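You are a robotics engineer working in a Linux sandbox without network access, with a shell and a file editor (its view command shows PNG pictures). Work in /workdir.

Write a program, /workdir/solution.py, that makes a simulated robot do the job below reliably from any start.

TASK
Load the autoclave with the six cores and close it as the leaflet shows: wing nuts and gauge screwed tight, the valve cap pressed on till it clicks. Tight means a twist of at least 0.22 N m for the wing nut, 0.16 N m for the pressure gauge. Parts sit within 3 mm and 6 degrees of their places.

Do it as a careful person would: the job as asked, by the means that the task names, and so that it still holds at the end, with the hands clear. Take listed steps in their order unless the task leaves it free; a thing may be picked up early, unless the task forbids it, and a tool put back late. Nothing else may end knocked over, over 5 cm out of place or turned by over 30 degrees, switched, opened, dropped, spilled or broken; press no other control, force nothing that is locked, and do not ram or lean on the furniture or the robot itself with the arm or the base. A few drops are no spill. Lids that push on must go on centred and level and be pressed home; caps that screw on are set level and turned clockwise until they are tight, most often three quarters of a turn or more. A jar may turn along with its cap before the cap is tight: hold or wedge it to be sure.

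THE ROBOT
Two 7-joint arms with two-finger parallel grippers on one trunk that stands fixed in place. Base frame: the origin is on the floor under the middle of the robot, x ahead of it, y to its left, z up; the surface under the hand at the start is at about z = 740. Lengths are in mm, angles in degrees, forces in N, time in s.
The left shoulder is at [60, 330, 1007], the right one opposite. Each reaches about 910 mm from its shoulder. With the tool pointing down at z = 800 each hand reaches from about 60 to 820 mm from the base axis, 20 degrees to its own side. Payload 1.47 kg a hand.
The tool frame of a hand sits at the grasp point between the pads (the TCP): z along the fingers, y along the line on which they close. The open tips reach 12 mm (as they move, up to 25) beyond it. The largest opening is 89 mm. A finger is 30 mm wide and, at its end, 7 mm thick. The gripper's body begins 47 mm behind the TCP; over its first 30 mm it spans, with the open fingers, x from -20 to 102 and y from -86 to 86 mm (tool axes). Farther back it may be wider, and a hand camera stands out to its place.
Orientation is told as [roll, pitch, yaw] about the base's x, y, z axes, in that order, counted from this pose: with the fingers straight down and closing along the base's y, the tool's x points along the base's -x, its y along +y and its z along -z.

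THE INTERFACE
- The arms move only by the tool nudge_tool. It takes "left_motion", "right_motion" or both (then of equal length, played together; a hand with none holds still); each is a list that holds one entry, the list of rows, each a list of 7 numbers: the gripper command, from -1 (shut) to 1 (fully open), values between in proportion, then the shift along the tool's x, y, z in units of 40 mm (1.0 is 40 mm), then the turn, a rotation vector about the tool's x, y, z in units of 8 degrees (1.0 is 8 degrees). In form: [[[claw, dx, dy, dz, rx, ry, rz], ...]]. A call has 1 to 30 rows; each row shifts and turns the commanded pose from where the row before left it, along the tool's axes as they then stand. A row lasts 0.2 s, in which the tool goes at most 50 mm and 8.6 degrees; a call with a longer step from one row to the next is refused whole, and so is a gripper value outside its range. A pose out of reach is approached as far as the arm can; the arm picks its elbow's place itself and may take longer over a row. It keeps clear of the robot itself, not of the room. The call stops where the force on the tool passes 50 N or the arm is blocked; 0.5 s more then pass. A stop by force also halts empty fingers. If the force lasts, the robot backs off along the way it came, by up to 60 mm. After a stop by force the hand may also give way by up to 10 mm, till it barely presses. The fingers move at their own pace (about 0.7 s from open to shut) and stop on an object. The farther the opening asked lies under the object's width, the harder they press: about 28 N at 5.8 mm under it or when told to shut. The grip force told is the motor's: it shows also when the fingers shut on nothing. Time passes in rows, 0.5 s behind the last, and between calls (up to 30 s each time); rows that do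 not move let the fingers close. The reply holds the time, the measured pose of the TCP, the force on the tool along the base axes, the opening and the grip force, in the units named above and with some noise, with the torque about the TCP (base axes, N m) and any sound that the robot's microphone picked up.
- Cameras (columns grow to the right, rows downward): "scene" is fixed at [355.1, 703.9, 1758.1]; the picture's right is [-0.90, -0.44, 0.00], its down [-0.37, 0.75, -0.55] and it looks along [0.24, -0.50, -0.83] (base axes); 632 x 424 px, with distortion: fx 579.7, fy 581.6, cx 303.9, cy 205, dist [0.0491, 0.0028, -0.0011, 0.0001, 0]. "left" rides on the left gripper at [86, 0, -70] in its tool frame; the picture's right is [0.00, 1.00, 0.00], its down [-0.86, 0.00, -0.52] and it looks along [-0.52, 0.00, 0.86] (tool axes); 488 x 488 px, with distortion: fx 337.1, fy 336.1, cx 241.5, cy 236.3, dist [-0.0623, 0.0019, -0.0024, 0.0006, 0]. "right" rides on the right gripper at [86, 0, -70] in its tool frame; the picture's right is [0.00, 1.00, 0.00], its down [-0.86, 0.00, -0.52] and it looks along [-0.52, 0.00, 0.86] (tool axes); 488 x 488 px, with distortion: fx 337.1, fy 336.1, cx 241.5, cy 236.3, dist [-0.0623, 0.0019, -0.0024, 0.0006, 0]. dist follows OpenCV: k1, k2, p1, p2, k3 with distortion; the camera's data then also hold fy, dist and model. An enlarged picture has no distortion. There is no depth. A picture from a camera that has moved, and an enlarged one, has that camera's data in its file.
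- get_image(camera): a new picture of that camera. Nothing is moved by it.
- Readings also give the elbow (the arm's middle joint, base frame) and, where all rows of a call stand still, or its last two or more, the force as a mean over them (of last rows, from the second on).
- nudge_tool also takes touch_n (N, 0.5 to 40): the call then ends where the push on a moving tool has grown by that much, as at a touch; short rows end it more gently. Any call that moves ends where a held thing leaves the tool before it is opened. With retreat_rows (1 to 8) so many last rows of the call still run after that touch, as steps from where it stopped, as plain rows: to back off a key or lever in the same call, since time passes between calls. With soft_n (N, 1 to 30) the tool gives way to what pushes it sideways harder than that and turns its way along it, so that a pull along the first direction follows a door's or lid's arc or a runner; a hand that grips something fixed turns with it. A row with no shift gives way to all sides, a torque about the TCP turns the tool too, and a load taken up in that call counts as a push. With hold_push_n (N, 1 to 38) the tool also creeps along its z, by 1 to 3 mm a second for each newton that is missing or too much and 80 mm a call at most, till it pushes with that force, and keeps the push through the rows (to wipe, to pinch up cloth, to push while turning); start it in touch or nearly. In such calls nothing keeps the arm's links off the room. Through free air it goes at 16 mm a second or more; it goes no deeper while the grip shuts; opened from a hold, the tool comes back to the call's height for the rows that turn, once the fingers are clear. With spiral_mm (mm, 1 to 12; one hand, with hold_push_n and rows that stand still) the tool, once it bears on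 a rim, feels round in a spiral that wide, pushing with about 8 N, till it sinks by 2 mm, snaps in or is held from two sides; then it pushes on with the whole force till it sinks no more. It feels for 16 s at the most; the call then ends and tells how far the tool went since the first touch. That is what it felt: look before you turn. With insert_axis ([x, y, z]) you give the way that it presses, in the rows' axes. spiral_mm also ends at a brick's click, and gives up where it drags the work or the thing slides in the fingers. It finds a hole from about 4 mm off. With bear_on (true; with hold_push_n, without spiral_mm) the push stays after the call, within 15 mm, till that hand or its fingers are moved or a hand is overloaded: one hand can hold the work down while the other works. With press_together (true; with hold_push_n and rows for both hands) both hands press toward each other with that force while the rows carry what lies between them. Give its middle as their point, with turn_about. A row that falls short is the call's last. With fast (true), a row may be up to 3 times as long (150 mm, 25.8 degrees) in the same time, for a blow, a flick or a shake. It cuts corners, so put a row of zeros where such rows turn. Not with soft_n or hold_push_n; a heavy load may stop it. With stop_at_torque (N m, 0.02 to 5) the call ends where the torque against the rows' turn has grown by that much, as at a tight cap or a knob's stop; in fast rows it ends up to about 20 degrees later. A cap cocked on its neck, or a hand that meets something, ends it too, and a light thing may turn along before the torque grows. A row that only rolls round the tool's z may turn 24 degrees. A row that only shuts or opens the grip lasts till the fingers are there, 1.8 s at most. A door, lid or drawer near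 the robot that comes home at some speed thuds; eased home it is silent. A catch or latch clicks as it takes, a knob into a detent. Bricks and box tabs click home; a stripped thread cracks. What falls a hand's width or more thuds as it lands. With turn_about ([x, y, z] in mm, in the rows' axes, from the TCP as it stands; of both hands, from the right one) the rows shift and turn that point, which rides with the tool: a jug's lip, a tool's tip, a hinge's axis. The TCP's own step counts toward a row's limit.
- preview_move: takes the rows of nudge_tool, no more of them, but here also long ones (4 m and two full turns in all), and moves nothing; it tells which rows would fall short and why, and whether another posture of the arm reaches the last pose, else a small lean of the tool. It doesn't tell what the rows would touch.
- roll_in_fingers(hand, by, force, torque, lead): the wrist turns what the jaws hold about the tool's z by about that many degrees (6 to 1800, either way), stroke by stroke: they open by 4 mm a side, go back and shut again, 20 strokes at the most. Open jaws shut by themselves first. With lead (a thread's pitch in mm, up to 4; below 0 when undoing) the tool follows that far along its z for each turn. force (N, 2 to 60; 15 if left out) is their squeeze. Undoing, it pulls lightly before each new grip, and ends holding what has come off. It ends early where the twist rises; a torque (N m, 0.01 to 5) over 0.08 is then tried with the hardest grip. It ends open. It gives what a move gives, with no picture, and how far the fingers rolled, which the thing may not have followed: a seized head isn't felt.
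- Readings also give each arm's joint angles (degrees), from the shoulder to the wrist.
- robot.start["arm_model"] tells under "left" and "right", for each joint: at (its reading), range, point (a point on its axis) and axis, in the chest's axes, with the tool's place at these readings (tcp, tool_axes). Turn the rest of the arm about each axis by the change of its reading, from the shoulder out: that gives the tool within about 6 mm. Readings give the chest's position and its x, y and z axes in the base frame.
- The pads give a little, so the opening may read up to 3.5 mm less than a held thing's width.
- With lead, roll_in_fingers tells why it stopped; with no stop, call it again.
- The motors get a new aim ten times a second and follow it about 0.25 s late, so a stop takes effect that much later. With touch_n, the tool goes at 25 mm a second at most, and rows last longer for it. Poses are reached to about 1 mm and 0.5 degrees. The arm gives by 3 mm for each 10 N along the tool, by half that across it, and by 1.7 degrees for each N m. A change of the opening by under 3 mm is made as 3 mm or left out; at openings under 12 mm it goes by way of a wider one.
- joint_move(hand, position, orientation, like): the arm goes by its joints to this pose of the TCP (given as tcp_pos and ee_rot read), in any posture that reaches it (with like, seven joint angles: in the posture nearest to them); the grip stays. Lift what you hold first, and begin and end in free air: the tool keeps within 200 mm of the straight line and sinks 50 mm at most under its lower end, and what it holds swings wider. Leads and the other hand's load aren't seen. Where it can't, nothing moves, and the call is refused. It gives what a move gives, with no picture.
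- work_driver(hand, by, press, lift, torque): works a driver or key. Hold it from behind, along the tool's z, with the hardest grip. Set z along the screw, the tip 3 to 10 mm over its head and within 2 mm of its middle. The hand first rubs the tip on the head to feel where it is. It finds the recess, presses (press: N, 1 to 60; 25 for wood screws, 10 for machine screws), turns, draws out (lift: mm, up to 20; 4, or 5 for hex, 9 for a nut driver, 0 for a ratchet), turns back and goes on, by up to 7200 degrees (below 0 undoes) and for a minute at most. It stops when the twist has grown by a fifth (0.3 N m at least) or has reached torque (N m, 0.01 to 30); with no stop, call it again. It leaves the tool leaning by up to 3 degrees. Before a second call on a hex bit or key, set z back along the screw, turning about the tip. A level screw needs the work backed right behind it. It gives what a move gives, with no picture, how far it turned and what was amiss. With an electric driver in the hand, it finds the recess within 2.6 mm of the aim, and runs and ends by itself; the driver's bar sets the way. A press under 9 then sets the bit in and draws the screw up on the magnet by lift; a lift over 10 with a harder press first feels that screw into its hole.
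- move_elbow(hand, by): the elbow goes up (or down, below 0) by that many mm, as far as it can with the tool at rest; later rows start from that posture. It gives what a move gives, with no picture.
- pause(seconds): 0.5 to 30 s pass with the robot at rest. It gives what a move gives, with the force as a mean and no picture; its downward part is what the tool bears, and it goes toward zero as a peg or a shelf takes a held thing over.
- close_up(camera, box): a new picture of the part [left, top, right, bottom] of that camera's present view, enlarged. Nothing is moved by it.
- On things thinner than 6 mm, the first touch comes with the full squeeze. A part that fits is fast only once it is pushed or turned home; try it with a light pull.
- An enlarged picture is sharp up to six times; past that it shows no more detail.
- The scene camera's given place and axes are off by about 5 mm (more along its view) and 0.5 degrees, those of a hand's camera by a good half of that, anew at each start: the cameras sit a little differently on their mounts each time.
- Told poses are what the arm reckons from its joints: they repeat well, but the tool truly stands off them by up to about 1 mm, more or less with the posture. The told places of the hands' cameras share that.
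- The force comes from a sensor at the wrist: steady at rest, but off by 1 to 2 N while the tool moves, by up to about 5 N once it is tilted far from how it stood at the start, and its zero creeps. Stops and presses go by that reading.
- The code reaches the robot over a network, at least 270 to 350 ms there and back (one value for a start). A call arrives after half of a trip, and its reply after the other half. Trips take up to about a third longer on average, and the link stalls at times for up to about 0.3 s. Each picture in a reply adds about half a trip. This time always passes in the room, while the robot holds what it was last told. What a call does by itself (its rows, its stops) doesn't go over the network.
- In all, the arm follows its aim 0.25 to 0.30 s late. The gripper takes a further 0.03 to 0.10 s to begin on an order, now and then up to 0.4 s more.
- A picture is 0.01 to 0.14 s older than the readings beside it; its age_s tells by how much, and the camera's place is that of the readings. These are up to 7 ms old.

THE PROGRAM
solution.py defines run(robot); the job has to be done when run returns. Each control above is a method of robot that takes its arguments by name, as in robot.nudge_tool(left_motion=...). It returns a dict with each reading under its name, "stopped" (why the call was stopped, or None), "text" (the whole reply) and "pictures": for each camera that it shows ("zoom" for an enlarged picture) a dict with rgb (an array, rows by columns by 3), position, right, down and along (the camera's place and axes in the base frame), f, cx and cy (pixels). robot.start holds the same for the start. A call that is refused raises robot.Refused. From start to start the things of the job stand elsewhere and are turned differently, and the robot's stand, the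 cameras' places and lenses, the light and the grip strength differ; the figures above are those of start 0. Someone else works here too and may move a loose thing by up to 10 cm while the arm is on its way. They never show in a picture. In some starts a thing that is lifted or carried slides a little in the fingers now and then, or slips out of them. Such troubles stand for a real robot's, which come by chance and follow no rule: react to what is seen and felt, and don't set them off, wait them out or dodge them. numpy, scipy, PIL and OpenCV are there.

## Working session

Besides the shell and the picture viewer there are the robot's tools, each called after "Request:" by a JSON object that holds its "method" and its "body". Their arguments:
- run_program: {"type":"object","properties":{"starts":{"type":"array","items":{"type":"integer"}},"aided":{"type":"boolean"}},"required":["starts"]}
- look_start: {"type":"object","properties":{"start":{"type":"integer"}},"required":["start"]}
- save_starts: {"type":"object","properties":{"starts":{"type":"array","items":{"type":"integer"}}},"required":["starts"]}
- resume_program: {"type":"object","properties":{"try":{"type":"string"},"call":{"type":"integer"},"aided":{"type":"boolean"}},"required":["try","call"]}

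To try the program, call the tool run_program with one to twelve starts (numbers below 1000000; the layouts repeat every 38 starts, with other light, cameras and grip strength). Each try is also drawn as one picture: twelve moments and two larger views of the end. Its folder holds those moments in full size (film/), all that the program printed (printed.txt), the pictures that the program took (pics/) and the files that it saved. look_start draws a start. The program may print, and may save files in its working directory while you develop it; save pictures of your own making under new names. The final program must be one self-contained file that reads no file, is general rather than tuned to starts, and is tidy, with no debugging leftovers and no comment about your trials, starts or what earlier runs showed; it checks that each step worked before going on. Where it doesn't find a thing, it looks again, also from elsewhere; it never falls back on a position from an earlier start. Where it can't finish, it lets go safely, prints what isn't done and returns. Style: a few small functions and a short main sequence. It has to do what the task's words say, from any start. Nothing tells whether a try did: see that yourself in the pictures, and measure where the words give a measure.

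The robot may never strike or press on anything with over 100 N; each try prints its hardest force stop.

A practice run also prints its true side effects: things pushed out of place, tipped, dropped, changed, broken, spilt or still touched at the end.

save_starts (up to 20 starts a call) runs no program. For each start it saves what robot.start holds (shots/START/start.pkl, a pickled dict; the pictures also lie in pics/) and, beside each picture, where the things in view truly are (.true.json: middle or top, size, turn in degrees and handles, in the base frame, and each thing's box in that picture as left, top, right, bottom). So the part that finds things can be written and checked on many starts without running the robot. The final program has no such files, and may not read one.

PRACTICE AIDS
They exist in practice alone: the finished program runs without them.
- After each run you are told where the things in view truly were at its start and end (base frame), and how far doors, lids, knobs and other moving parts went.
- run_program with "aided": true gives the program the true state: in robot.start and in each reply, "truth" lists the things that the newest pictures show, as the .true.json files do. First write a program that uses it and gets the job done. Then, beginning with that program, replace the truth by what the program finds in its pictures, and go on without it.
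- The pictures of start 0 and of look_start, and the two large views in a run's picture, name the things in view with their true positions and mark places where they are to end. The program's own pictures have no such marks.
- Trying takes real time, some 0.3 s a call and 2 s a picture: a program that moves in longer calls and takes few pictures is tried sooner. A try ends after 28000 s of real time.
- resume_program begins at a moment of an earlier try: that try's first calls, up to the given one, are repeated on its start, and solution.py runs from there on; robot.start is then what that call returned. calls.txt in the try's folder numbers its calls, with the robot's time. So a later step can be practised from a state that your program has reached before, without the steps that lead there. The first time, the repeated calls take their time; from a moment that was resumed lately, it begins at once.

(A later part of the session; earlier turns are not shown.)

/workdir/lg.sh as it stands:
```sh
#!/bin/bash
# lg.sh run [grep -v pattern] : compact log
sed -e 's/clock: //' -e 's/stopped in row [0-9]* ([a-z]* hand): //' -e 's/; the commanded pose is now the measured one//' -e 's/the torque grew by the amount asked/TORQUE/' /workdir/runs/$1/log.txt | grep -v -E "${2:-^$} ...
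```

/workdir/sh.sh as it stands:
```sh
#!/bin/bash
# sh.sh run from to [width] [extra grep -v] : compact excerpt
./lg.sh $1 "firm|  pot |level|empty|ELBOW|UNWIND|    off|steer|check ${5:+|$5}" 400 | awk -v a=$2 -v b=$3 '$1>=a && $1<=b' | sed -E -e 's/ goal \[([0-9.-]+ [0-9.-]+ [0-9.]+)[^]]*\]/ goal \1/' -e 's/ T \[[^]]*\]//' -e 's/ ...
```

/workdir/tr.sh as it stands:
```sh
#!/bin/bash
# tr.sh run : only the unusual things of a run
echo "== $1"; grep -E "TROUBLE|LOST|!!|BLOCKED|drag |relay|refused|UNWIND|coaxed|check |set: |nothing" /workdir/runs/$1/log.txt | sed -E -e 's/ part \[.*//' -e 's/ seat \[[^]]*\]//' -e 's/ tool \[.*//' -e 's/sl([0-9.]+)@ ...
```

Request:
{"method": "run_program", "body": {"starts": [1,2,5,6,8,10,13,14,15,16,17,47]}}

```text
start 1: the program ran to its end; ended at 5334 s after 2102 calls; force stops 0; side effects: none; picture: runs/047_start1/film.png
truly, at the start (base frame, mm): lower carrier middle [513.0, -72.0, 779.0], turned -64.0 degrees; core shelf middle [790.0, 388.0, 754.0], turned 73.0 degrees; concrete core middle [724.0, 297.0, 752.0], turned 102.0 degrees; concrete core middle [475.0, 164.0, 752.0], turned -15.0 degrees; concrete core middle [591.0, 285.0, 752.0], turned 55.0 degrees; concrete core middle [582.0, 144.0, 752.0], turned 179.0 degrees; concrete core middle [772.0, -18.0, 752.0], turned -72.0 degrees; concrete core middle [667.0, 85.0, 752.0], turned -161.0 degrees; red seal middle [747.0, 186.0, 744.0], turned 82.0 degrees; autoclave lid middle [810.0, -171.0, 760.0], turned -160.0 degrees; thick washer middle [467.0, -190.0, 757.0], turned -82.0 degrees; thick washer middle [474.0, -239.0, 757.0], turned -82.0 degrees; thick washer middle [481.0, -289.0, 757.0], turned -82.0 degrees; thick washer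 middle [488.0, -338.0, 757.0], turned -82.0 degrees; wing nut middle [501.0, 108.0, 748.0], turned 121.0 degrees; wing nut middle [595.0, -240.0, 748.0], turned -99.0 degrees
truly, at the end (base frame, mm): lower carrier middle [649.0, -39.0, 799.0], turned -90.0 degrees; core shelf middle [649.0, -39.0, 808.0], turned 28.0 degrees; concrete core middle [678.0, -40.0, 810.0], turned 73.0 degrees; concrete core middle [678.0, -39.0, 776.0], turned -42.0 degrees; concrete core middle [636.0, -14.0, 810.0], turned -36.0 degrees; concrete core middle [635.0, -63.0, 776.0], turned 28.0 degrees; concrete core middle [635.0, -15.0, 776.0], turned -71.0 degrees; red seal middle [647.0, -40.0, 844.0], turned -47.0 degrees; autoclave lid middle [648.0, -40.0, 868.0], turned -90.0 degrees; thick washer middle [694.0, 7.0, 856.0], turned -59.0 degrees; thick washer middle [601.0, 6.0, 856.0], turned -147.0 degrees; thick washer middle [695.0, -86.0, 856.0], turned -25.0 degrees; wing nut middle [601.0, 7.0, 869.0], turned -22.0 degrees; wing nut middle [601.0, -87.0, 870.0], turned 178.0 degrees; wing nut middle [695.0, -87.0, 869.0], turned -142.0 degrees; wing nut middle [695.0, 7.0, 869.0], turned 20.0 degrees
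Not done: gauge; valve cap (the gauge lies where no hand can take it).

start 2: the program ran to its end; ended at 3280 s after 1492 calls; force stops 0; side effects: none; picture: runs/047_start2/film.png
truly, at the start (base frame, mm): lower carrier middle [596.0, 152.0, 779.0], turned -146.0 degrees; core shelf middle [356.0, 168.0, 754.0], turned 64.0 degrees; concrete core middle [462.0, 391.0, 752.0], turned 59.0 degrees; concrete core middle [473.0, 214.0, 752.0], turned 146.0 degrees; concrete core middle [383.0, -19.0, 752.0], turned 167.0 degrees; concrete core middle [378.0, 406.0, 752.0], turned 138.0 degrees; concrete core middle [444.0, 499.0, 752.0], turned 161.0 degrees; concrete core middle [387.0, 340.0, 752.0], turned 52.0 degrees; red seal middle [588.0, 337.0, 744.0], turned 45.0 degrees; autoclave lid middle [720.0, -217.0, 760.0], turned -86.0 degrees; thick washer middle [349.0, -211.0, 757.0], turned -88.0 degrees; thick washer middle [351.0, -261.0, 757.0], turned -88.0 degrees; thick washer middle [352.0, -311.0, 757.0], turned -88.0 degrees; thick washer middle [354.0, -361.0, 757.0], turned -88.0 degrees; wing nut middle [464.0, -118.0, 748.0], turned 138.0 degrees; wing nut middle [560.0, -250.0, 748.0], turned -58.0 degrees
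truly, at the end (base frame, mm): lower carrier middle [498.0, 10.0, 799.0], turned 150.0 degrees; core shelf middle [498.0, 10.0, 808.0], turned 151.0 degrees; concrete core middle [525.0, 11.0, 810.0], turned -46.0 degrees; concrete core middle [485.0, -13.0, 810.0], turned 115.0 degrees; concrete core middle [483.0, 36.0, 810.0], turned -64.0 degrees; concrete core middle [484.0, -14.0, 776.0], turned 113.0 degrees; concrete core middle [526.0, 10.0, 776.0], turned 58.0 degrees; concrete core middle [484.0, 34.0, 776.0], turned -58.0 degrees; red seal middle [498.0, 10.0, 844.0], turned -80.0 degrees; autoclave lid middle [498.0, 10.0, 868.0], turned -90.0 degrees; thick washer middle [544.0, 57.0, 856.0], turned -140.0 degrees; thick washer middle [450.0, 56.0, 856.0], turned 22.0 degrees; thick washer middle [452.0, -37.0, 856.0], turned 61.0 degrees; thick washer middle [544.0, -37.0, 856.0], turned -146.0 degrees; wing nut middle [545.0, 57.0, 870.0], turned 172.0 degrees; wing nut middle [451.0, 57.0, 870.0], turned 111.0 degrees
The autoclave is loaded and closed.

start 5: the program ran to its end; ended at 3084 s after 1436 calls; force stops 0; side effects: none; picture: runs/047_start5/film.png
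truly, at the start (base frame, mm): lower carrier middle [642.0, 22.0, 779.0], turned -82.0 degrees; core shelf middle [412.0, 106.0, 754.0], turned 8.0 degrees; concrete core middle [358.0, 221.0, 752.0], turned 43.0 degrees; concrete core middle [609.0, 196.0, 752.0], turned 106.0 degrees; concrete core middle [300.0, -37.0, 752.0], turned -55.0 degrees; concrete core middle [307.0, 61.0, 752.0], turned -38.0 degrees; concrete core middle [452.0, 355.0, 752.0], turned 21.0 degrees; concrete core middle [557.0, 135.0, 752.0], turned -129.0 degrees; red seal middle [636.0, 346.0, 744.0], turned 72.0 degrees; autoclave lid middle [556.0, -285.0, 760.0], turned -147.0 degrees; thick washer middle [336.0, -215.0, 757.0], turned -101.0 degrees; thick washer middle [327.0, -265.0, 757.0], turned -101.0 degrees; thick washer middle [318.0, -314.0, 757.0], turned -101.0 degrees; thick washer middle [308.0, -363.0, 757.0], turned -101.0 degrees; wing nut middle [296.0, -130.0, 748.0], turned 92.0 degrees; wing nut middle [678.0, -335.0, 748.0], turned 82.0 degrees
truly, at the end (base frame, mm): lower carrier middle [499.0, -89.0, 799.0], turned -90.0 degrees; core shelf middle [499.0, -90.0, 808.0], turned 30.0 degrees; concrete core middle [528.0, -89.0, 776.0], turned -179.0 degrees; concrete core middle [484.0, -65.0, 776.0], turned 176.0 degrees; concrete core middle [484.0, -115.0, 810.0], turned -28.0 degrees; concrete core middle [527.0, -90.0, 810.0], turned -67.0 degrees; concrete core middle [486.0, -114.0, 776.0], turned 165.0 degrees; concrete core middle [484.0, -65.0, 810.0], turned 149.0 degrees; red seal middle [497.0, -91.0, 844.0], turned 130.0 degrees; autoclave lid middle [498.0, -89.0, 868.0], turned -90.0 degrees; thick washer middle [451.0, -44.0, 856.0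], turned 74.0 degrees; thick washer middle [451.0, -137.0, 856.0], turned 115.0 degrees; thick washer middle [544.0, -43.0, 856.0], turned -90.0 degrees; thick washer middle [545.0, -136.0, 856.0], turned -162.0 degrees; wing nut middle [545.0, -43.0, 870.0], turned -85.0 degrees; wing nut middle [451.0, -43.0, 870.0], turned -116.0 degrees
The autoclave is loaded and closed.

start 6: the program ran to its end; ended at 2794 s after 1324 calls; force stops 0; side effects: clave nut1 on the floor; picture: runs/047_start6/film.png
truly, at the start (base frame, mm): lower carrier middle [652.0, 170.0, 779.0], turned 163.0 degrees; core shelf middle [451.0, 35.0, 754.0], turned -55.0 degrees; concrete core middle [484.0, 147.0, 752.0], turned 72.0 degrees; concrete core middle [536.0, 251.0, 752.0], turned -20.0 degrees; concrete core middle [425.0, 175.0, 752.0], turned -101.0 degrees; concrete core middle [800.0, 79.0, 752.0], turned 149.0 degrees; concrete core middle [777.0, 16.0, 752.0], turned 67.0 degrees; concrete core middle [438.0, 278.0, 752.0], turned 142.0 degrees; red seal middle [677.0, 333.0, 744.0], turned 151.0 degrees; autoclave lid middle [721.0, -256.0, 760.0], turned 16.0 degrees; thick washer middle [450.0, -198.0, 757.0], turned -76.0 degrees; thick washer middle [462.0, -247.0, 757.0], turned -76.0 degrees; thick washer middle [474.0, -295.0, 757.0], turned -76.0 degrees; thick washer middle [486.0, -344.0, 757.0], turned -76.0 degrees; wing nut middle [404.0, -224.0, 748.0], turned 84.0 degrees; wing nut middle [394.0, -416.0, 748.0], turned -58.0 degrees
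truly, at the end (base frame, mm): lower carrier middle [598.0, -40.0, 799.0], turned 150.0 degrees; core shelf middle [598.0, -40.0, 808.0], turned 32.0 degrees; concrete core middle [625.0, -40.0, 776.0], turned 40.0 degrees; concrete core middle [625.0, -39.0, 810.0], turned -51.0 degrees; concrete core middle [583.0, -16.0, 776.0], turned 168.0 degrees; concrete core middle [585.0, -65.0, 776.0], turned 176.0 degrees; concrete core middle [585.0, -64.0, 810.0], turned -17.0 degrees; concrete core middle [583.0, -15.0, 810.0], turned 86.0 degrees; red seal middle [599.0, -40.0, 844.0], turned 57.0 degrees; autoclave lid middle [598.0, -40.0, 868.0], turned -90.0 degrees; thick washer middle [645.0, -87.0, 856.0], turned -160.0 degrees; thick washer middle [551.0, -86.0, 856.0], turned 85.0 degrees; thick washer middle [552.0, 6.0, 856.0], turned 69.0 degrees; thick washer middle [645.0, 6.0, 856.0], turned -19.0 degrees; wing nut middle [551.0, 7.0, 870.0], turned 137.0 degrees; wing nut middle [551.0, -87.0, 870.0], turned -179.0 degrees
Not done: wing nuts; gauge; valve cap (no loose wing nut is to be seen).

start 8: the program ran to its end; ended at 3058 s after 1375 calls; force stops 0; side effects: none; picture: runs/047_start8/film.png
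truly, at the start (base frame, mm): lower carrier middle [585.0, 128.0, 779.0], turned 3.0 degrees; core shelf middle [386.0, 127.0, 754.0], turned 115.0 degrees; concrete core middle [347.0, 234.0, 752.0], turned 177.0 degrees; concrete core middle [472.0, 251.0, 752.0], turned -65.0 degrees; concrete core middle [401.0, 302.0, 752.0], turned -17.0 degrees; concrete core middle [413.0, 386.0, 752.0], turned -114.0 degrees; concrete core middle [687.0, 124.0, 752.0], turned 30.0 degrees; concrete core middle [335.0, 314.0, 752.0], turned -166.0 degrees; red seal middle [649.0, 373.0, 744.0], turned -89.0 degrees; autoclave lid middle [525.0, -246.0, 760.0], turned -175.0 degrees; thick washer middle [337.0, -191.0, 757.0], turned -94.0 degrees; thick washer middle [333.0, -241.0, 757.0], turned -94.0 degrees; thick washer middle [329.0, -291.0, 757.0], turned -94.0 degrees; thick washer middle [326.0, -341.0, 757.0], turned -94.0 degrees; wing nut middle [392.0, -27.0, 748.0], turned -8.0 degrees; wing nut middle [685.0, -232.0, 748.0], turned 52.0 degrees
truly, at the end (base frame, mm): lower carrier middle [498.0, -41.0, 799.0], turned 149.0 degrees; core shelf middle [498.0, -41.0, 808.0], turned -91.0 degrees; concrete core middle [484.0, -66.0, 776.0], turned -176.0 degrees; concrete core middle [483.0, -65.0, 810.0], turned 146.0 degrees; concrete core middle [484.0, -16.0, 810.0], turned -176.0 degrees; concrete core middle [486.0, -16.0, 776.0], turned 144.0 degrees; concrete core middle [526.0, -41.0, 776.0], turned 99.0 degrees; concrete core middle [527.0, -41.0, 810.0], turned -14.0 degrees; red seal middle [498.0, -41.0, 844.0], turned -47.0 degrees; autoclave lid middle [497.0, -40.0, 868.0], turned -90.0 degrees; thick washer middle [451.0, 6.0, 856.0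], turned -124.0 degrees; thick washer middle [545.0, -87.0, 856.0], turned 164.0 degrees; thick washer middle [544.0, 7.0, 856.0], turned -146.0 degrees; thick washer middle [452.0, -88.0, 856.0], turned 127.0 degrees; wing nut middle [451.0, 7.0, 870.0], turned 144.0 degrees; wing nut middle [545.0, -87.0, 870.0], turned 68.0 degrees
The autoclave is loaded and closed.

start 10: the program ran to its end; ended at 3138 s after 1437 calls; force stops 0; side effects: none; picture: runs/047_start10/film.png
truly, at the start (base frame, mm): lower carrier middle [617.0, 144.0, 779.0], turned -80.0 degrees; core shelf middle [391.0, 71.0, 754.0], turned 27.0 degrees; concrete core middle [715.0, 109.0, 752.0], turned -154.0 degrees; concrete core middle [334.0, 321.0, 752.0], turned -122.0 degrees; concrete core middle [615.0, 280.0, 752.0], turned 122.0 degrees; concrete core middle [681.0, 288.0, 752.0], turned -122.0 degrees; concrete core middle [721.0, 182.0, 752.0], turned -179.0 degrees; concrete core middle [496.0, 319.0, 752.0], turned -82.0 degrees; red seal middle [398.0, 216.0, 744.0], turned -81.0 degrees; autoclave lid middle [583.0, -249.0, 760.0], turned 179.0 degrees; thick washer middle [369.0, -249.0, 757.0], turned -69.0 degrees; thick washer middle [386.0, -296.0, 757.0], turned -69.0 degrees; thick washer middle [404.0, -343.0, 757.0], turned -69.0 degrees; thick washer middle [421.0, -390.0, 757.0], turned -69.0 degrees; wing nut middle [416.0, -463.0, 748.0], turned 164.0 degrees; wing nut middle [489.0, -413.0, 748.0], turned -84.0 degrees
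truly, at the end (base frame, mm): lower carrier middle [550.0, -41.0, 799.0], turned 29.0 degrees; core shelf middle [550.0, -40.0, 808.0], turned 149.0 degrees; concrete core middle [536.0, -65.0, 776.0], turned 65.0 degrees; concrete core middle [579.0, -42.0, 776.0], turned 31.0 degrees; concrete core middle [535.0, -65.0, 810.0], turned -31.0 degrees; concrete core middle [578.0, -40.0, 810.0], turned -149.0 degrees; concrete core middle [537.0, -16.0, 776.0], turned -97.0 degrees; concrete core middle [536.0, -15.0, 810.0], turned -169.0 degrees; red seal middle [548.0, -39.0, 844.0], turned 169.0 degrees; autoclave lid middle [547.0, -40.0, 868.0], turned -90.0 degrees; thick washer middle [502.0, -88.0, 856.0], turned 34.0 degrees; thick washer middle [594.0, -87.0, 856.0], turned -173.0 degrees; thick washer middle [594.0, 7.0, 856.0], turned -61.0 degrees; wing nut middle [501.0, 7.0, 870.0], turned 82.0 degrees; wing nut middle [595.0, 7.0, 870.0], turned 15.0 degrees; wing nut middle [595.0, -87.0, 870.0], turned 118.0 degrees
The autoclave is loaded and closed.

start 13: the program ran to its end; ended at 1657 s after 816 calls; force stops 0; side effects: clave core1 on the floor; picture: runs/047_start13/film.png
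truly, at the start (base frame, mm): lower carrier middle [420.0, -36.0, 779.0], turned 26.0 degrees; core shelf middle [608.0, 176.0, 754.0], turned 98.0 degrees; concrete core middle [506.0, 245.0, 752.0], turned -43.0 degrees; concrete core middle [521.0, 322.0, 752.0], turned 34.0 degrees; concrete core middle [599.0, 328.0, 752.0], turned -81.0 degrees; concrete core middle [496.0, 184.0, 752.0], turned 92.0 degrees; concrete core middle [454.0, 286.0, 752.0], turned 10.0 degrees; concrete core middle [455.0, 111.0, 752.0], turned 42.0 degrees; red seal middle [748.0, 207.0, 744.0], turned -10.0 degrees; autoclave lid middle [755.0, -247.0, 760.0], turned 2.0 degrees; thick washer middle [460.0, -219.0, 757.0], turned -85.0 degrees; thick washer middle [465.0, -269.0, 757.0], turned -85.0 degrees; thick washer middle [469.0, -319.0, 757.0], turned -85.0 degrees; thick washer middle [474.0, -368.0, 757.0], turned -85.0 degrees; wing nut middle [537.0, -166.0, 748.0], turned 53.0 degrees; wing nut middle [526.0, -434.0, 748.0], turned -176.0 degrees
truly, at the end (base frame, mm): lower carrier middle [599.0, -41.0, 799.0], turned 150.0 degrees; core shelf middle [599.0, -41.0, 808.0], turned -91.0 degrees; concrete core middle [627.0, -41.0, 810.0], turned -74.0 degrees; concrete core middle [462.0, 398.0, 14.0], turned 0.0 degrees; concrete core middle [584.0, -65.0, 776.0], turned 143.0 degrees; concrete core middle [627.0, -40.0, 776.0], turned 52.0 degrees; concrete core middle [586.0, -17.0, 810.0], turned -87.0 degrees; concrete core middle [584.0, -16.0, 776.0], turned 55.0 degrees; red seal middle [748.0, 207.0, 744.0], turned -10.0 degrees; autoclave lid middle [755.0, -247.0, 760.0], turned 2.0 degrees; thick washer middle [460.0, -219.0, 757.0], turned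 -85.0 degrees; thick washer middle [465.0, -269.0, 757.0], turned -85.0 degrees; thick washer middle [469.0, -319.0, 757.0], turned -85.0 degrees; thick washer middle [474.0, -368.0, 757.0], turned -85.0 degrees; wing nut middle [537.0, -166.0, 748.0], turned 53.0 degrees; wing nut middle [526.0, -434.0, 748.0], turned -176.0 degrees
Not done: loading the cores; seal, lid and washers; wing nuts; gauge; valve cap (no loose core is to be seen).

start 14: the program ran to its end; ended at 2795 s after 1244 calls; force stops 0; side effects: none; picture: runs/047_start14/film.png
truly, at the start (base frame, mm): lower carrier middle [697.0, 87.0, 779.0], turned 179.0 degrees; core shelf middle [517.0, 230.0, 754.0], turned 115.0 degrees; concrete core middle [473.0, 128.0, 752.0], turned 179.0 degrees; concrete core middle [484.0, 40.0, 752.0], turned -148.0 degrees; concrete core middle [601.0, 60.0, 752.0], turned -142.0 degrees; concrete core middle [421.0, 106.0, 752.0], turned 61.0 degrees; concrete core middle [439.0, -26.0, 752.0], turned -81.0 degrees; concrete core middle [734.0, 379.0, 752.0], turned 167.0 degrees; red seal middle [676.0, 237.0, 744.0], turned -167.0 degrees; autoclave lid middle [796.0, -282.0, 760.0], turned -101.0 degrees; thick washer middle [480.0, -312.0, 757.0], turned -99.0 degrees; thick washer middle [472.0, -361.0, 757.0], turned -99.0 degrees; thick washer middle [465.0, -411.0, 757.0], turned -99.0 degrees; thick washer middle [457.0, -460.0, 757.0], turned -99.0 degrees; wing nut middle [377.0, -180.0, 748.0], turned 7.0 degrees; wing nut middle [427.0, -406.0, 748.0], turned -70.0 degrees
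truly, at the end (base frame, mm): lower carrier middle [598.0, -90.0, 799.0], turned 150.0 degrees; core shelf middle [598.0, -90.0, 808.0], turned -90.0 degrees; concrete core middle [584.0, -65.0, 776.0], turned -100.0 degrees; concrete core middle [584.0, -66.0, 810.0], turned -48.0 degrees; concrete core middle [626.0, -90.0, 776.0], turned 119.0 degrees; concrete core middle [584.0, -114.0, 776.0], turned 95.0 degrees; concrete core middle [625.0, -91.0, 810.0], turned -107.0 degrees; red seal middle [598.0, -89.0, 844.0], turned -117.0 degrees; autoclave lid middle [599.0, -90.0, 868.0], turned -90.0 degrees; thick washer middle [645.0, -43.0, 856.0], turned -180.0 degrees; thick washer middle [645.0, -137.0, 856.0], turned -31.0 degrees; thick washer middle [552.0, -137.0, 856.0], turned -180.0 degrees; thick washer middle [552.0, -43.0, 856.0], turned 85.0 degrees; wing nut middle [551.0, -43.0, 870.0], turned -166.0 degrees; wing nut middle [551.0, -137.0, 870.0], turned -149.0 degrees; wing nut middle [645.0, -43.0, 870.0], turned 173.0 degrees
The autoclave is loaded and closed.

start 15: the program ran to its end; ended at 2964 s after 1342 calls; force stops 0; side effects: none; picture: runs/047_start15/film.png
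truly, at the start (base frame, mm): lower carrier middle [704.0, 220.0, 779.0], turned -173.0 degrees; core shelf middle [517.0, 212.0, 754.0], turned -72.0 degrees; concrete core middle [654.0, 521.0, 752.0], turned -19.0 degrees; concrete core middle [465.0, 318.0, 752.0], turned -76.0 degrees; concrete core middle [583.0, 454.0, 752.0], turned -153.0 degrees; concrete core middle [540.0, 310.0, 752.0], turned -114.0 degrees; concrete core middle [501.0, 78.0, 752.0], turned 159.0 degrees; concrete core middle [527.0, 377.0, 752.0], turned 177.0 degrees; red seal middle [800.0, 386.0, 744.0], turned -83.0 degrees; autoclave lid middle [767.0, -170.0, 760.0], turned -54.0 degrees; thick washer middle [492.0, -104.0, 757.0], turned -85.0 degrees; thick washer middle [496.0, -154.0, 757.0], turned -85.0 degrees; thick washer middle [501.0, -203.0, 757.0], turned -85.0 degrees; thick washer middle [505.0, -253.0, 757.0], turned -85.0 degrees; wing nut middle [429.0, -167.0, 748.0], turned 179.0 degrees; wing nut middle [430.0, -6.0, 748.0], turned 14.0 degrees
truly, at the end (base frame, mm): lower carrier middle [649.0, 60.0, 799.0], turned 30.0 degrees; core shelf middle [650.0, 60.0, 808.0], turned -90.0 degrees; concrete core middle [678.0, 60.0, 776.0], turned -48.0 degrees; concrete core middle [677.0, 61.0, 810.0], turned 179.0 degrees; concrete core middle [635.0, 84.0, 776.0], turned -145.0 degrees; concrete core middle [635.0, 36.0, 810.0], turned -95.0 degrees; concrete core middle [636.0, 36.0, 776.0], turned 15.0 degrees; concrete core middle [635.0, 84.0, 810.0], turned 99.0 degrees; red seal middle [649.0, 60.0, 844.0], turned 62.0 degrees; autoclave lid middle [647.0, 60.0, 868.0], turned -90.0 degrees; thick washer middle [602.0, 13.0, 856.0], turned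 121.0 degrees; thick washer middle [695.0, 14.0, 856.0], turned -128.0 degrees; thick washer middle [694.0, 107.0, 856.0], turned -133.0 degrees; thick washer middle [601.0, 106.0, 856.0], turned -160.0 degrees; wing nut middle [695.0, 107.0, 869.0], turned 23.0 degrees; wing nut middle [695.0, 13.0, 869.0], turned -162.0 degrees
The autoclave is loaded and closed.

start 16: the program ran to its end; ended at 3210 s after 1449 calls; force stops 0; side effects: none; picture: runs/047_start16/film.png
truly, at the start (base frame, mm): lower carrier middle [787.0, 174.0, 779.0], turned -9.0 degrees; core shelf middle [575.0, 271.0, 754.0], turned 69.0 degrees; concrete core middle [545.0, 370.0, 752.0], turned 4.0 degrees; concrete core middle [612.0, 492.0, 752.0], turned 2.0 degrees; concrete core middle [450.0, 72.0, 752.0], turned -106.0 degrees; concrete core middle [485.0, 169.0, 752.0], turned -44.0 degrees; concrete core middle [740.0, 282.0, 752.0], turned 123.0 degrees; concrete core middle [611.0, 420.0, 752.0], turned -165.0 degrees; red seal middle [761.0, 433.0, 744.0], turned -76.0 degrees; autoclave lid middle [766.0, -105.0, 760.0], turned 26.0 degrees; thick washer middle [578.0, -72.0, 757.0], turned -100.0 degrees; thick washer middle [570.0, -121.0, 757.0], turned -100.0 degrees; thick washer middle [561.0, -170.0, 757.0], turned -100.0 degrees; thick washer middle [553.0, -220.0, 757.0], turned -100.0 degrees; wing nut middle [592.0, -308.0, 748.0], turned 93.0 degrees; wing nut middle [453.0, -336.0, 748.0], turned -98.0 degrees
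truly, at the end (base frame, mm): lower carrier middle [649.0, 59.0, 799.0], turned -91.0 degrees; core shelf middle [649.0, 59.0, 808.0], turned 31.0 degrees; concrete core middle [636.0, 35.0, 810.0], turned -153.0 degrees; concrete core middle [635.0, 82.0, 810.0], turned -88.0 degrees; concrete core middle [678.0, 58.0, 776.0], turned 42.0 degrees; concrete core middle [634.0, 35.0, 776.0], turned -18.0 degrees; concrete core middle [677.0, 58.0, 810.0], turned 96.0 degrees; concrete core middle [636.0, 83.0, 776.0], turned -153.0 degrees; red seal middle [648.0, 60.0, 844.0], turned -52.0 degrees; autoclave lid middle [647.0, 59.0, 868.0], turned -90.0 degrees; thick washer middle [602.0, 13.0, 856.0], turned 50.0 degrees; thick washer middle [601.0, 106.0, 856.0], turned 144.0 degrees; thick washer middle [694.0, 107.0, 856.0], turned -61.0 degrees; thick washer middle [695.0, 13.0, 856.0], turned -117.0 degrees; wing nut middle [601.0, 13.0, 870.0], turned 113.0 degrees; wing nut middle [695.0, 13.0, 870.0], turned 123.0 degrees
The autoclave is loaded and closed.

start 17: the program ran to its end; ended at 3055 s after 1385 calls; force stops 0; side effects: none; picture: runs/047_start17/film.png
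truly, at the start (base frame, mm): lower carrier middle [743.0, 12.0, 779.0], turned 0.0 degrees; core shelf middle [372.0, -52.0, 754.0], turned -45.0 degrees; concrete core middle [614.0, 487.0, 752.0], turned -127.0 degrees; concrete core middle [362.0, 340.0, 752.0], turned 166.0 degrees; concrete core middle [631.0, 161.0, 752.0], turned -150.0 degrees; concrete core middle [411.0, 489.0, 752.0], turned 97.0 degrees; concrete core middle [416.0, 160.0, 752.0], turned -145.0 degrees; concrete core middle [546.0, 458.0, 752.0], turned -94.0 degrees; red seal middle [516.0, 247.0, 744.0], turned 97.0 degrees; autoclave lid middle [641.0, -181.0, 760.0], turned 81.0 degrees; thick washer middle [395.0, -165.0, 757.0], turned -90.0 degrees; thick washer middle [395.0, -215.0, 757.0], turned -90.0 degrees; thick washer middle [395.0, -265.0, 757.0], turned -90.0 degrees; thick washer middle [395.0, -315.0, 757.0], turned -90.0 degrees; wing nut middle [492.0, -409.0, 748.0], turned -148.0 degrees; wing nut middle [708.0, -413.0, 748.0], turned -143.0 degrees
truly, at the end (base frame, mm): lower carrier middle [548.0, 8.0, 799.0], turned 30.0 degrees; core shelf middle [549.0, 9.0, 808.0], turned 32.0 degrees; concrete core middle [576.0, 9.0, 810.0], turned -164.0 degrees; concrete core middle [533.0, 33.0, 776.0], turned 167.0 degrees; concrete core middle [534.0, -15.0, 776.0], turned -62.0 degrees; concrete core middle [576.0, 9.0, 776.0], turned -167.0 degrees; concrete core middle [536.0, -17.0, 810.0], turned -8.0 degrees; concrete core middle [533.0, 33.0, 810.0], turned 113.0 degrees; red seal middle [548.0, 9.0, 844.0], turned 144.0 degrees; autoclave lid middle [548.0, 10.0, 868.0], turned -90.0 degrees; thick washer middle [502.0, -38.0, 856.0], turned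 170.0 degrees; thick washer middle [595.0, -37.0, 856.0], turned -134.0 degrees; thick washer middle [501.0, 56.0, 856.0], turned -28.0 degrees; thick washer middle [594.0, 57.0, 856.0], turned -31.0 degrees; wing nut middle [501.0, 57.0, 870.0], turned -174.0 degrees; wing nut middle [595.0, -37.0, 870.0], turned -177.0 degrees
The autoclave is loaded and closed.

start 47: the program ran to its end; ended at 2686 s after 1276 calls; force stops 0; side effects: none; picture: runs/047_start47/film.png
truly, at the start (base frame, mm): lower carrier middle [436.0, 203.0, 779.0], turned 179.0 degrees; core shelf middle [321.0, -5.0, 754.0], turned 164.0 degrees; concrete core middle [584.0, 223.0, 752.0], turned 48.0 degrees; concrete core middle [446.0, 351.0, 752.0], turned -87.0 degrees; concrete core middle [288.0, 115.0, 752.0], turned -85.0 degrees; concrete core middle [467.0, 298.0, 752.0], turned 38.0 degrees; concrete core middle [326.0, 346.0, 752.0], turned -58.0 degrees; concrete core middle [343.0, 117.0, 752.0], turned 100.0 degrees; red seal middle [627.0, 332.0, 744.0], turned 176.0 degrees; autoclave lid middle [640.0, -187.0, 760.0], turned -72.0 degrees; thick washer middle [345.0, -165.0, 757.0], turned -90.0 degrees; thick washer middle [345.0, -215.0, 757.0], turned -90.0 degrees; thick washer middle [345.0, -265.0, 757.0], turned -90.0 degrees; thick washer middle [345.0, -315.0, 757.0], turned -90.0 degrees; wing nut middle [288.0, -267.0, 748.0], turned 47.0 degrees; wing nut middle [444.0, -293.0, 748.0], turned 98.0 degrees
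truly, at the end (base frame, mm): lower carrier middle [499.0, 11.0, 799.0], turned -90.0 degrees; core shelf middle [499.0, 11.0, 808.0], turned -89.0 degrees; concrete core middle [527.0, 10.0, 776.0], turned -54.0 degrees; concrete core middle [485.0, -12.0, 776.0], turned 49.0 degrees; concrete core middle [527.0, 12.0, 810.0], turned -112.0 degrees; concrete core middle [486.0, -13.0, 810.0], turned 25.0 degrees; concrete core middle [484.0, 36.0, 810.0], turned 29.0 degrees; concrete core middle [484.0, 34.0, 776.0], turned 37.0 degrees; red seal middle [499.0, 11.0, 844.0], turned -15.0 degrees; autoclave lid middle [498.0, 10.0, 868.0], turned -90.0 degrees; thick washer middle [451.0, -37.0, 856.0], turned 140.0 degrees; thick washer middle [451.0, 56.0, 856.0], turned -10.0 degrees; thick washer middle [545.0, 57.0, 856.0], turned -89.0 degrees; thick washer middle [545.0, -36.0, 856.0], turned -146.0 degrees; wing nut middle [451.0, -37.0, 870.0], turned 142.0 degrees; wing nut middle [451.0, 57.0, 870.0], turned 158.0 degrees
The autoclave is loaded and closed.
```

```bash
cd /workdir; for s in 13 6 1; do ./tr.sh 047_start$s 130 | grep -v UNWIND | uniq | head -48; done
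```

```text
== 047_start13
422 !! heard: thud
422 BLOCKED [ 1.2 33. 28.2 88.5 -11.5 64.6 -10.4] left [600.8 82.5 887.6 sl174.9] clock: 831.9 heard: thud stopped in row 22 (left
423 !! heard: thud, thud
423 TROUBLE the hand's move was cut short
435 check core [-13.4 -25.0 -51.6 sl0.0] 0.51
449 inspect core [ 766.33 -727.38 754. ] nothing
452 inspect core [ 810.33 -727.38 754. ] nothing
537 inspect core [466.25 144.84 754. ] nothing
651 inspect core [687. -38. 740.] nothing
666 inspect core [684.07 21.35 740. ] nothing
737 inspect core [531.02 66.6 754. ] nothing
769 inspect core [687. -35.13 740. ] nothing
814 LOST no loose core is to be seen
== 047_start6
211 plan core left cost 0.15 of 31 relay 600.0 -215.0 sl0
  tries: -0.7 13.1
492 BLOCKED [-19.2 52.6 46. 68.2 -36.8 73.2 -14.3] right [715.6 -241.9 870.3 sl179.8] clock: 955.2 stopped in row 4 (right hand): 
493 TROUBLE the hand's move was cut short
504 check lid [1.8 -0.8 -5.2 sl4.6] 0.49
  tries: 17.4 18.0 7.2
680 check washer [-47.1 -46.3 14.3 sl0.3] 0.61
887 BLOCKED [ 97.4 -37.3 -95.5 143.2 32.8 14.8 -41.5] right [529.4 -227.7 867.4 sl131.2] clock: 1852.9 stopped in row 5 (right han
888 TROUBLE the hand's move was cut short
903 check wing nut [-49.5 -47.6 26.0 sl0.2] 0.31
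909 plan wing nut right cost 0.17 of 5 relay 615.0 -230.0 sl90
937 plan wing nut right cost 2.1 of 26 relay 615.0 -230.0 sl0
953 !! heard: thud
953 BLOCKED [ 0.8 38. 6.4 79.6 -11.8 93.9 -30.5] right [560.8 -320.6 867.8 sl147.8] clock: 2004.5 heard: thud stopped in row 23 (r
954 TROUBLE the hand's move was cut short
965 check wing nut [-47.8 -45.8 18.1 sl0.1] 0.31
974 plan wing nut right cost 0.34 of 18 relay 480.0 -500.0 sl90
1001 plan wing nut right cost 3.56 of 22 relay 435.0 40.0 sl0
1017 !! heard: thud
1017 TROUBLE the wing nut has left the hand
1028 check wing nut [-47.3 -46.1 18.4 sl0.1] 0.33
1053 TROUBLE the wing nut did not come up
1065 check wing nut [-46.2 -49.5 24.2 sl0.2] 0.26
1158 inspect wing nut [490.88 26.35 750.95] nothing
1161 inspect wing nut [429.42 65.7 750.95] nothing
1166 inspect wing nut [ 571.6 -475. 740. ] nothing
1208 inspect wing nut [ 565.92 -483.89 740. ] nothing
1251 inspect wing nut [675.28 -6.31 740. ] nothing
1254 inspect wing nut [ 546.73 -129. 740. ] nothing
1258 inspect wing nut [752. -81. 740.] nothing
1261 inspect wing nut [ 400.02 -286.37 740. ] nothing
1264 inspect wing nut [ 957.9 -156.84 740. ] nothing
1267 inspect wing nut [ 561.74 -477.69 740. ] nothing
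1272 inspect wing nut [754.5 656.69 740. ] nothing
1275 inspect wing nut [875.12 657.08 740. ] nothing
1316 inspect wing nut [ 562.42 -484.98 740. ] nothing
1319 inspect wing nut [ 403.5 -577.12 740. ] nothing
1322 inspect wing nut [ 860.37 -711.53 740. ] nothing
1322 LOST no loose wing nut is to be seen
== 047_start1
169 plan core left cost -0.0 of 97 relay 480.0 -95.0 sl0
  tries: 0.8 5.7
425 plan core left cost 1.19 of 3 relay 480.0 -95.0 sl90
456 plan core left cost 0.0 of 18 relay 480.0 -95.0 sl90
458 refused [330.0 -480.0 1020.0 sl180.0] [-53.9 17.7 87.9 106.8 -14.4 74.6 69.3] it found no way there; nothing moved
491 plan core right cost 0.0 of 20 relay 480.0 25.0 sl90
521 plan core right cost 0.0 of 18 relay 480.0 25.0 sl90
553 plan core left cost 0.0 of 18 relay 480.0 -95.0 sl90
583 plan core left cost 0.0 of 18 relay 480.0 -95.0 sl90
618 plan core right cost 0.0 of 20 relay 480.0 25.0 sl90
649 plan core right cost 0.0 of 18 relay 480.0 25.0 sl90
672 TROUBLE the core does not go into its place
683 check core [-14.1 -22.7 -50.7 sl0.0] 0.49
691 plan core right cost 0.07 of 18 relay 480.0 -80.0 sl90
722 plan core left cost 3.2 of 27 relay 480.0 -95.0 sl0
  tries: 2.7 0.8
805 BLOCKED [ 8.7 40.7 19.4 70.2 -13.3 71.2 -90.1] left [667.0 95.4 910.9 sl179.9] clock: 1748.9 stopped in row 7 (left hand): the
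806 TROUBLE the hand's move was cut short
817 check seal [2.4 0.0 -9.6 sl9.6] 0.4
1247 BLOCKED [ 40.2 60.6 20.4 63.4 -61.8 44.4 79.4] left [585.6 -238.5 802.2 sl144.8] clock: 2724.9 stopped in row 1 (left hand): 
1248 TROUBLE the hand's move was cut short
1260 check wing nut [-49.3 -49.4 30.1 sl0.3] 0.25
1267 plan wing nut right cost 2.18 of 22 relay 480.0 -95.0 sl0
  tries: -0.2 6.4 7.2 1.7
1394 plan wing nut right cost 3.63 of 57 relay 525.0 -455.0 sl0
  tries: -0.9 0.0
1790 TROUBLE the gauge lies where no hand can take it
1801 check gauge [0.8 -1.3 56.3 sl0.1] 0.22
1824 TROUBLE the gauge lies where no hand can take it
1836 check gauge [-2.0 0.2 49.3 sl0.1] 0.2
1857 TROUBLE the gauge lies where no hand can take it
1868 check gauge [1.6 -0.2 53.1 sl0.1] 0.22
1954 TROUBLE the gauge lies where no hand can take it
1965 check gauge [2.2 -0.2 54.1 sl0.4] 0.24
1974 TROUBLE the gauge lies where no hand can take it
1985 check gauge [-2.4 -0.3 50.2 sl0.2] 0.19
1994 TROUBLE the gauge lies where no hand can take it
2005 check gauge [-2.3 -0.6 51.8 sl0.2] 0.17
2015 TROUBLE the gauge lies where no hand can take it
2026 check gauge [1.5 0.2 53.1 sl0.2] 0.22
2035 TROUBLE the gauge lies where no hand can take it
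2047 check gauge [1.9 -0.2 52.4 sl0.2] 0.21
2056 TROUBLE the gauge lies where no hand can take it
2067 check gauge [-2.3 -0.9 50.7 sl0.0] 0.19
2077 TROUBLE the gauge lies where no hand can take it
2088 check gauge [-2.2 -0.5 49.7 sl0.1] 0.17
2097 TROUBLE the gauge lies where no hand can take it
```

```bash
cd /workdir; ./sh.sh 047_start13 405 423 330; echo; ./sh.sh 047_start6 940 1056 250 "miss|inspect|fit |hover"
```

```text
 406 tray [1.1 -0.8 -46.0 sl0.0@85 hx-0.6] -> [1.1 -0.9 -46.0 sl0.0@44 hx-0.7] 0.77 core in tray [-13.55 24.24 3.95]
 409 inspect core [521.54 319.99 754. ] score 0.92 [521.5 321.0 740.0 sl0.0@0 hx0.0]
 412 fit [521.7 321.4 739.9 sl0.3@113 hx-4.1] 0.89
 412 plan core left cost 0.78 of 84 direct tool [523.6 311.4 771.2 sl164.0@101 hx100.9] in part [10.3 0.0 31.3 sl164.0@-180 hx-180.0]
 415 hover [522.2 320.8 739.5 sl0.1@-26 hx-4.0] 0.95
 419 miss [-0.7 0.51 -0.12]
 420 shut left [523.5 311.2 770.8 sl163.7@102 hx100.8] err [-0.7 0.51 -0.02] w 28.1 F [-0.16 0.42 -0.44] 825.0
 422 !! heard: thud
 422 !! the held thing left the tool
 422 BLOCKED [ 1.2 33. 28.2 88.5 -11.5 64.6 -10.4] left [600.8 82.5 887.6 sl174.9@-144 hx-41.3] w 0.0 F [-0.3 0.2 -0.4] 831.9 heard: thud the held thing left the tool
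 423 !! heard: thud, thud
 423 TROUBLE the hand's move was cut short

 947 shut right [599.5 -213.3 769.4 sl169.2@-84 hx151.0] err [0.62 2.03 3.57] w 38.1 F [-0.9 2.5 7.86] 1984.8
 952 in hand [-19.0 0.3 25.6 sl93.1@-1 hx89.3] 0.78
 953 !! heard: thud
 953 !! the held thing left the tool
 953 BLOCKED [ 0.8 38. 6.4 79.6 -11.8 93.9 -30.5] right [560.8 -320.6 867.8 sl147.8@-158 hx43.0] w 0.0 F [0.1 0.2 2.4] 2004.5 heard: thud the held thing left the tool
 954 TROUBLE the hand's move was cut short
 974 plan wing nut right cost 0.34 of 18 relay [480.0 -500.0 748.0 sl90.0@118 hx-152.0] tool [491.0 -421.7 768.9 sl166.0@65 hx65.2] in part [0.8 -21.6 11.0 sl90.0@90 hx0.0]
 981 shut right [491.2 -422.3 768.9 sl165.8@64 hx65.3] err [-0.12 -0.15 0.14] w 21.8 F [-0.3 1. 2.61] 2068.0
 985 in hand [-1.4 10.3 22.8 sl89.2@-90 hx0.3] 0.87
 990 set: rise -3.0 gap -0.5 part [480.4 -501.2 747.4 sl89.8@-162 hx107.7] goal 480.0 -500.0 748.0 right [470.2 -502.0 770.3 sl177.3@-94 hx108.0] w 21.8 F [-0.3 1.2 3. ] 2088.5 TOUCH
1001 plan wing nut right cost 3.56 of 22 relay [435.0 40.0 740.0 sl0.0@0 hx0.0] tool [454.6 -501.0 765.9 sl171.2@-74 hx-162.1] in part [-2.9 -18.4 24.4 sl90.0@82 hx33.7]
1009 shut right [456.6 -501.5 768.2 sl170.9@-72 hx-162.0] err [-0.2 0.5 0.8] w 38.1 F [-0.64 1.38 4.19] 2131.2
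1013 in hand [-22.8 0.4 21.1 sl90.3@-0 hx89.6] 0.75
1016 !! the held thing left the tool
1016 set: rise -3.0 gap 68.0 part [434.4 40.3 811.4 sl26.7@-30 hx-119.9] goal 435.0 40.0 743.4 right [428.8 47.0 841.2 sl116.8@-39 hx-31.1] w 0.0 F [-0.2 1.5 2.4] 2145.3 the held thing left the tool
1017 !! heard: thud
1017 TROUBLE the wing nut has left the hand
1041 plan wing nut left cost 1.55 of 140 direct tool [447.0 -67.8 770.7 sl145.0@75 hx-104.8] in part [0.0 22.4 17.6 sl125.0@-90 hx-90.0]
1051 shut left [445.6 -68.8 770.6 sl144.6@75 hx-105.1] err [-0.34 0.22 0.06] w 38.1 F [1.05 0.14 0.32] 2222.9
1052 !! the held thing left the tool
1053 TROUBLE the wing nut did not come up
```

```bash
cd /workdir; ./sh.sh 047_start6 860 947 300 "miss|hover"; ./sh.sh 047_start6 955 1150 140 "miss|hover|shut|in hand|set:|plan|!!|TROUBLE" | head -40; cat t12.py | head -30
```

```text
 862 stroke 180 z 20.41 right [550.7 7.1 901.1 sl179.7@34 hx-56.0] err [-0.34 0.76 -0.11] w 4.4 F [0.3 4.5 2.3] 1788.2
 865 stroke 180 z 19.79 right [551.0 7.1 899.9 sl179.7@34 hx-55.8] err [-0.04 0.76 -0.68] w 4.4 F [0.8 4.1 2.6] 1797.6
 868 stroke 167 z 19.21 right [550.9 6.9 899.9 sl179.8@47 hx-42.8] err [-0.14 0.56 -0.06] w 4.4 F [-1.5 1.9 2.5] 1806.5
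 868 screwed wing nut False [-47.0 46.6 19.2 sl0.0@0 hx137.0] to go 60
 872 inspect wing nut [ 391.61 -416.78 748. ] score 0.82 [404.1 -411.3 748.0 sl90.0@-150 hx-60.0]
 875 fit [403.2 -409.8 748.3 sl89.8@-148 hx-57.6] 0.83
 875 plan wing nut right cost 1.49 of 122 direct tool [385.6 -421.0 769.4 sl145.2@32 hx-147.6] in part [0.0 21.0 20.9 sl125.0@-90 hx-90.0]
 883 shut right [386.0 -420.6 768.7 sl145.1@32 hx-147.8] err [-0.12 0.45 -0.49] w 38.1 F [0.28 0.81 2.93] 1840.9
 887 !! the held thing left the tool
 887 BLOCKED [ 97.4 -37.3 -95.5 143.2 32.8 14.8 -41.5] right [529.4 -227.7 867.4 sl131.2@64 hx-4.9] w 0.0 F [0.3 1. 2.5] 1852.9 the held thing left the tool
 888 TROUBLE the hand's move was cut short
 906 inspect wing nut [ 529.3 -227.7 867.3] score 0.78 [568.8 -203.2 748.0 sl90.0@-120 hx-30.0]
 909 fit [567.8 -202.3 747.8 sl90.1@-117 hx-26.6] 0.75
 909 plan wing nut right cost 0.17 of 5 relay [615.0 -230.0 748.0 sl90.0@150 hx-119.8] tool [567.4 -214.4 769.3 sl163.9@153 hx-26.6] in part [1.0 -22.0 11.0 sl90.0@90 hx-180.0]
 917 shut right [566.5 -214.0 769.5 sl163.5@152 hx-26.9] err [-0.86 0.34 0.17] w 21.8 F [0.19 0.98 2.41] 1918.1
 921 in hand [3.3 -10.9 23.1 sl90.5@90 hx-179.7] 0.94
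 927 set: rise -3.0 gap -0.8 part [615.4 -230.2 747.2 sl89.9@150 hx60.3] goal 615.0 -230.0 748.0 right [607.6 -221.6 770.2 sl179.1@-99 hx-119.4] w 21.8 F [0.1 0.9 2.3] 1941.0 TOUCH
 934 inspect wing nut [ 605.5 -224.56 748. ] score 0.78 [616.0 -228.0 748.0 sl90.0@150 hx-120.0]
 937 fit [615.9 -228.7 748.5 sl90.0@150 hx-120.1] 0.88
 937 plan wing nut right cost 2.1 of 26 relay [615.0 -230.0 740.0 sl0.0@0 hx0.0] tool [598.9 -215.7 767.4 sl168.9@-87 hx150.9] in part [-3.2 -18.9 21.2 sl96.0@82 hx81.5]
 947 shut right [599.5 -213.3 769.4 sl169.2@-84 hx151.0] err [0.62 2.03 3.57] w 38.1 F [-0.9 2.5 7.86] 1984.8
 968 inspect wing nut [ 560.8 -320.6 867.9] score 0.71 [501.3 -424.1 748.0 sl90.0@150 hx-120.0]
 971 inspect wing nut [ 491.8 -418.6 748. ] score 0.83 [502.3 -424.1 748.0 sl90.0@150 hx-120.0]
 974 fit [502.9 -422.3 747.8 sl90.0@155 hx-114.8] 0.78
 998 inspect wing nut [ 469.58 -503.38 748. ] score 0.81 [479.2 -498.5 748.0 sl90.0@-165 hx-75.0]
1001 fit [478.5 -496.2 747.3 sl89.7@-162 hx-72.0] 0.85
1032 inspect wing nut [428.6 47. 841.3] score 0.83 [450.4 -51.4 748.0 sl90.0@-105 hx-15.0]
1037 inspect wing nut [447.6 -62. 748. ] score 0.8 [452.4 -51.4 748.0 sl90.0@-105 hx-15.0]
1041 fit [451.6 -50.7 748.3 sl90.0@-105 hx-14.8] 0.81
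1069 inspect wing nut [446.2 -69. 795.4] score 0.54 [451.2 -51.0 740.0 sl0.0@0 hx150.0]
1073 fit [450.8 -51.5 740.3 sl0.3@169 hx143.6] 0.88
1108 stroke 71 z 26.25 left [550.9 -86.5 905.6 sl179.9@94 hx-130.7] err [ 1.13 0.86 -0.72] w 4.4 F [ 5.8 -1.2 0.3] 2346.7
1111 stroke 180 z 25.63 left [551.5 -86.3 905.1 sl179.9@95 hx-130.4] err [ 1.73 1.06 -0.97] w 4.4 F [ 5.7 0. -0.1] 2356.4
1114 stroke 180 z 25.00 left [550.9 -86.5 904.2 sl179.8@50 hx-130.4] err [ 1.13 0.86 -1.25] w 4.4 F [7. 0. 0.2] 2366.9
1117 stroke 180 z 24.38 left [551.0 -86.5 903.7 sl179.8@23 hx-130.6] err [ 1.23 0.86 -1.12] w 4.4 F [ 6.7 -0.3 0. ] 2376.9
1120 stroke 180 z 23.75 left [551.0 -86.7 902.9 sl179.9@5 hx-130.4] err [ 1.23 0.66 -1.3 ] w 4.4 F [ 6.4 0. -0.1] 2386.2
1123 stroke 180 z 23.13 left [551.0 -86.5 902.4 sl179.9@50 hx-130.3] err [ 1.23 0.86 -1.17] w 4.4 F [ 6.9 -0.7 0.1] 2395.6
1126 stroke 180 z 22.50 left [550.6 -86.7 901.7 sl179.8@-14 hx-130.2] err [ 0.83 0.66 -1.25] w 4.4 F [ 6.4 -1.1 0.3] 2405.0
1129 stroke 180 z 21.88 left [551.2 -86.4 901.2 sl179.8@113 hx-130.4] err [ 1.43 0.96 -1.12] w 4.4 F [ 6.7 0. -0.3] 2414.4
1132 stroke 180 z 21.25 left [551.0 -86.6 900.8 sl179.9@5 hx-130.4] err [ 1.23 0.76 -0.9 ] w 4.4 F [ 6.5 0.7 -0.4] 2423.9
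1135 stroke 180 z 20.63 left [550.8 -86.8 900.3 sl179.9@5 hx-130.4] err [ 1.03 0.56 -0.77] w 4.4 F [ 5.8 -0.6 0.2] 2433.6
1138 stroke 180 z 20.00 left [551.2 -86.5 899.2 sl179.9@50 hx-130.4] err [ 1.43 0.86 -1.25] w 4.4 F [ 6.5 -0.5 0.1] 2443.0
1141 stroke 180 z 19.38 left [551.1 -86.7 899.6 sl179.9@49 hx-130.7] err [ 1.33 0.66 -0.22] w 4.4 F [ 6.5 0.2 -0.3] 2452.3
1144 stroke 49 z 19.21 left [549.8 -87.2 899.1 sl179.8@-180 hx0.4] err [ 0.03 0.16 -0.1 ] w 4.4 F [1.2 0.6 0.2] 2459.7
1144 screwed wing nut False [-46.9 -46.5 19.2 sl0.0@0 hx-179.5] to go 60
1150 inspect wing nut [ 720.51 -467.58 750.95] score 0.43 [720.5 -463.6 740.0 sl0.0@0 hx30.0]
import re,glob,sys,collections
lifts=collections.Counter();lost=[]
for run in sorted(glob.glob('runs/0[3-9][0-9]_start*')):
    if len(sys.argv)>1 and run[5:8]<sys.argv[1]: continue
    try: L=open(run+'/log.txt').read().split('\n')
    except: continue
    kind=None;last=None
    for l in L:
        m=re.search(r'plan (.*) (left|right) cost.*in part (\[.*\])',l)
        if m: kind=m[1];ip=m[3];last=None
        if ' shut ' in l and kind: lifts[kind]+=1;last=int(l.split()[0])
        if '!!' in l and 'left the tool' in l and last and 'stopped in row' not in l or ('!!' in l and 'left the tool' in l and last):
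            print(run[5:],kind,ip,'shut',last,'lost',l.split()[0]);last=None
print(lifts)
```

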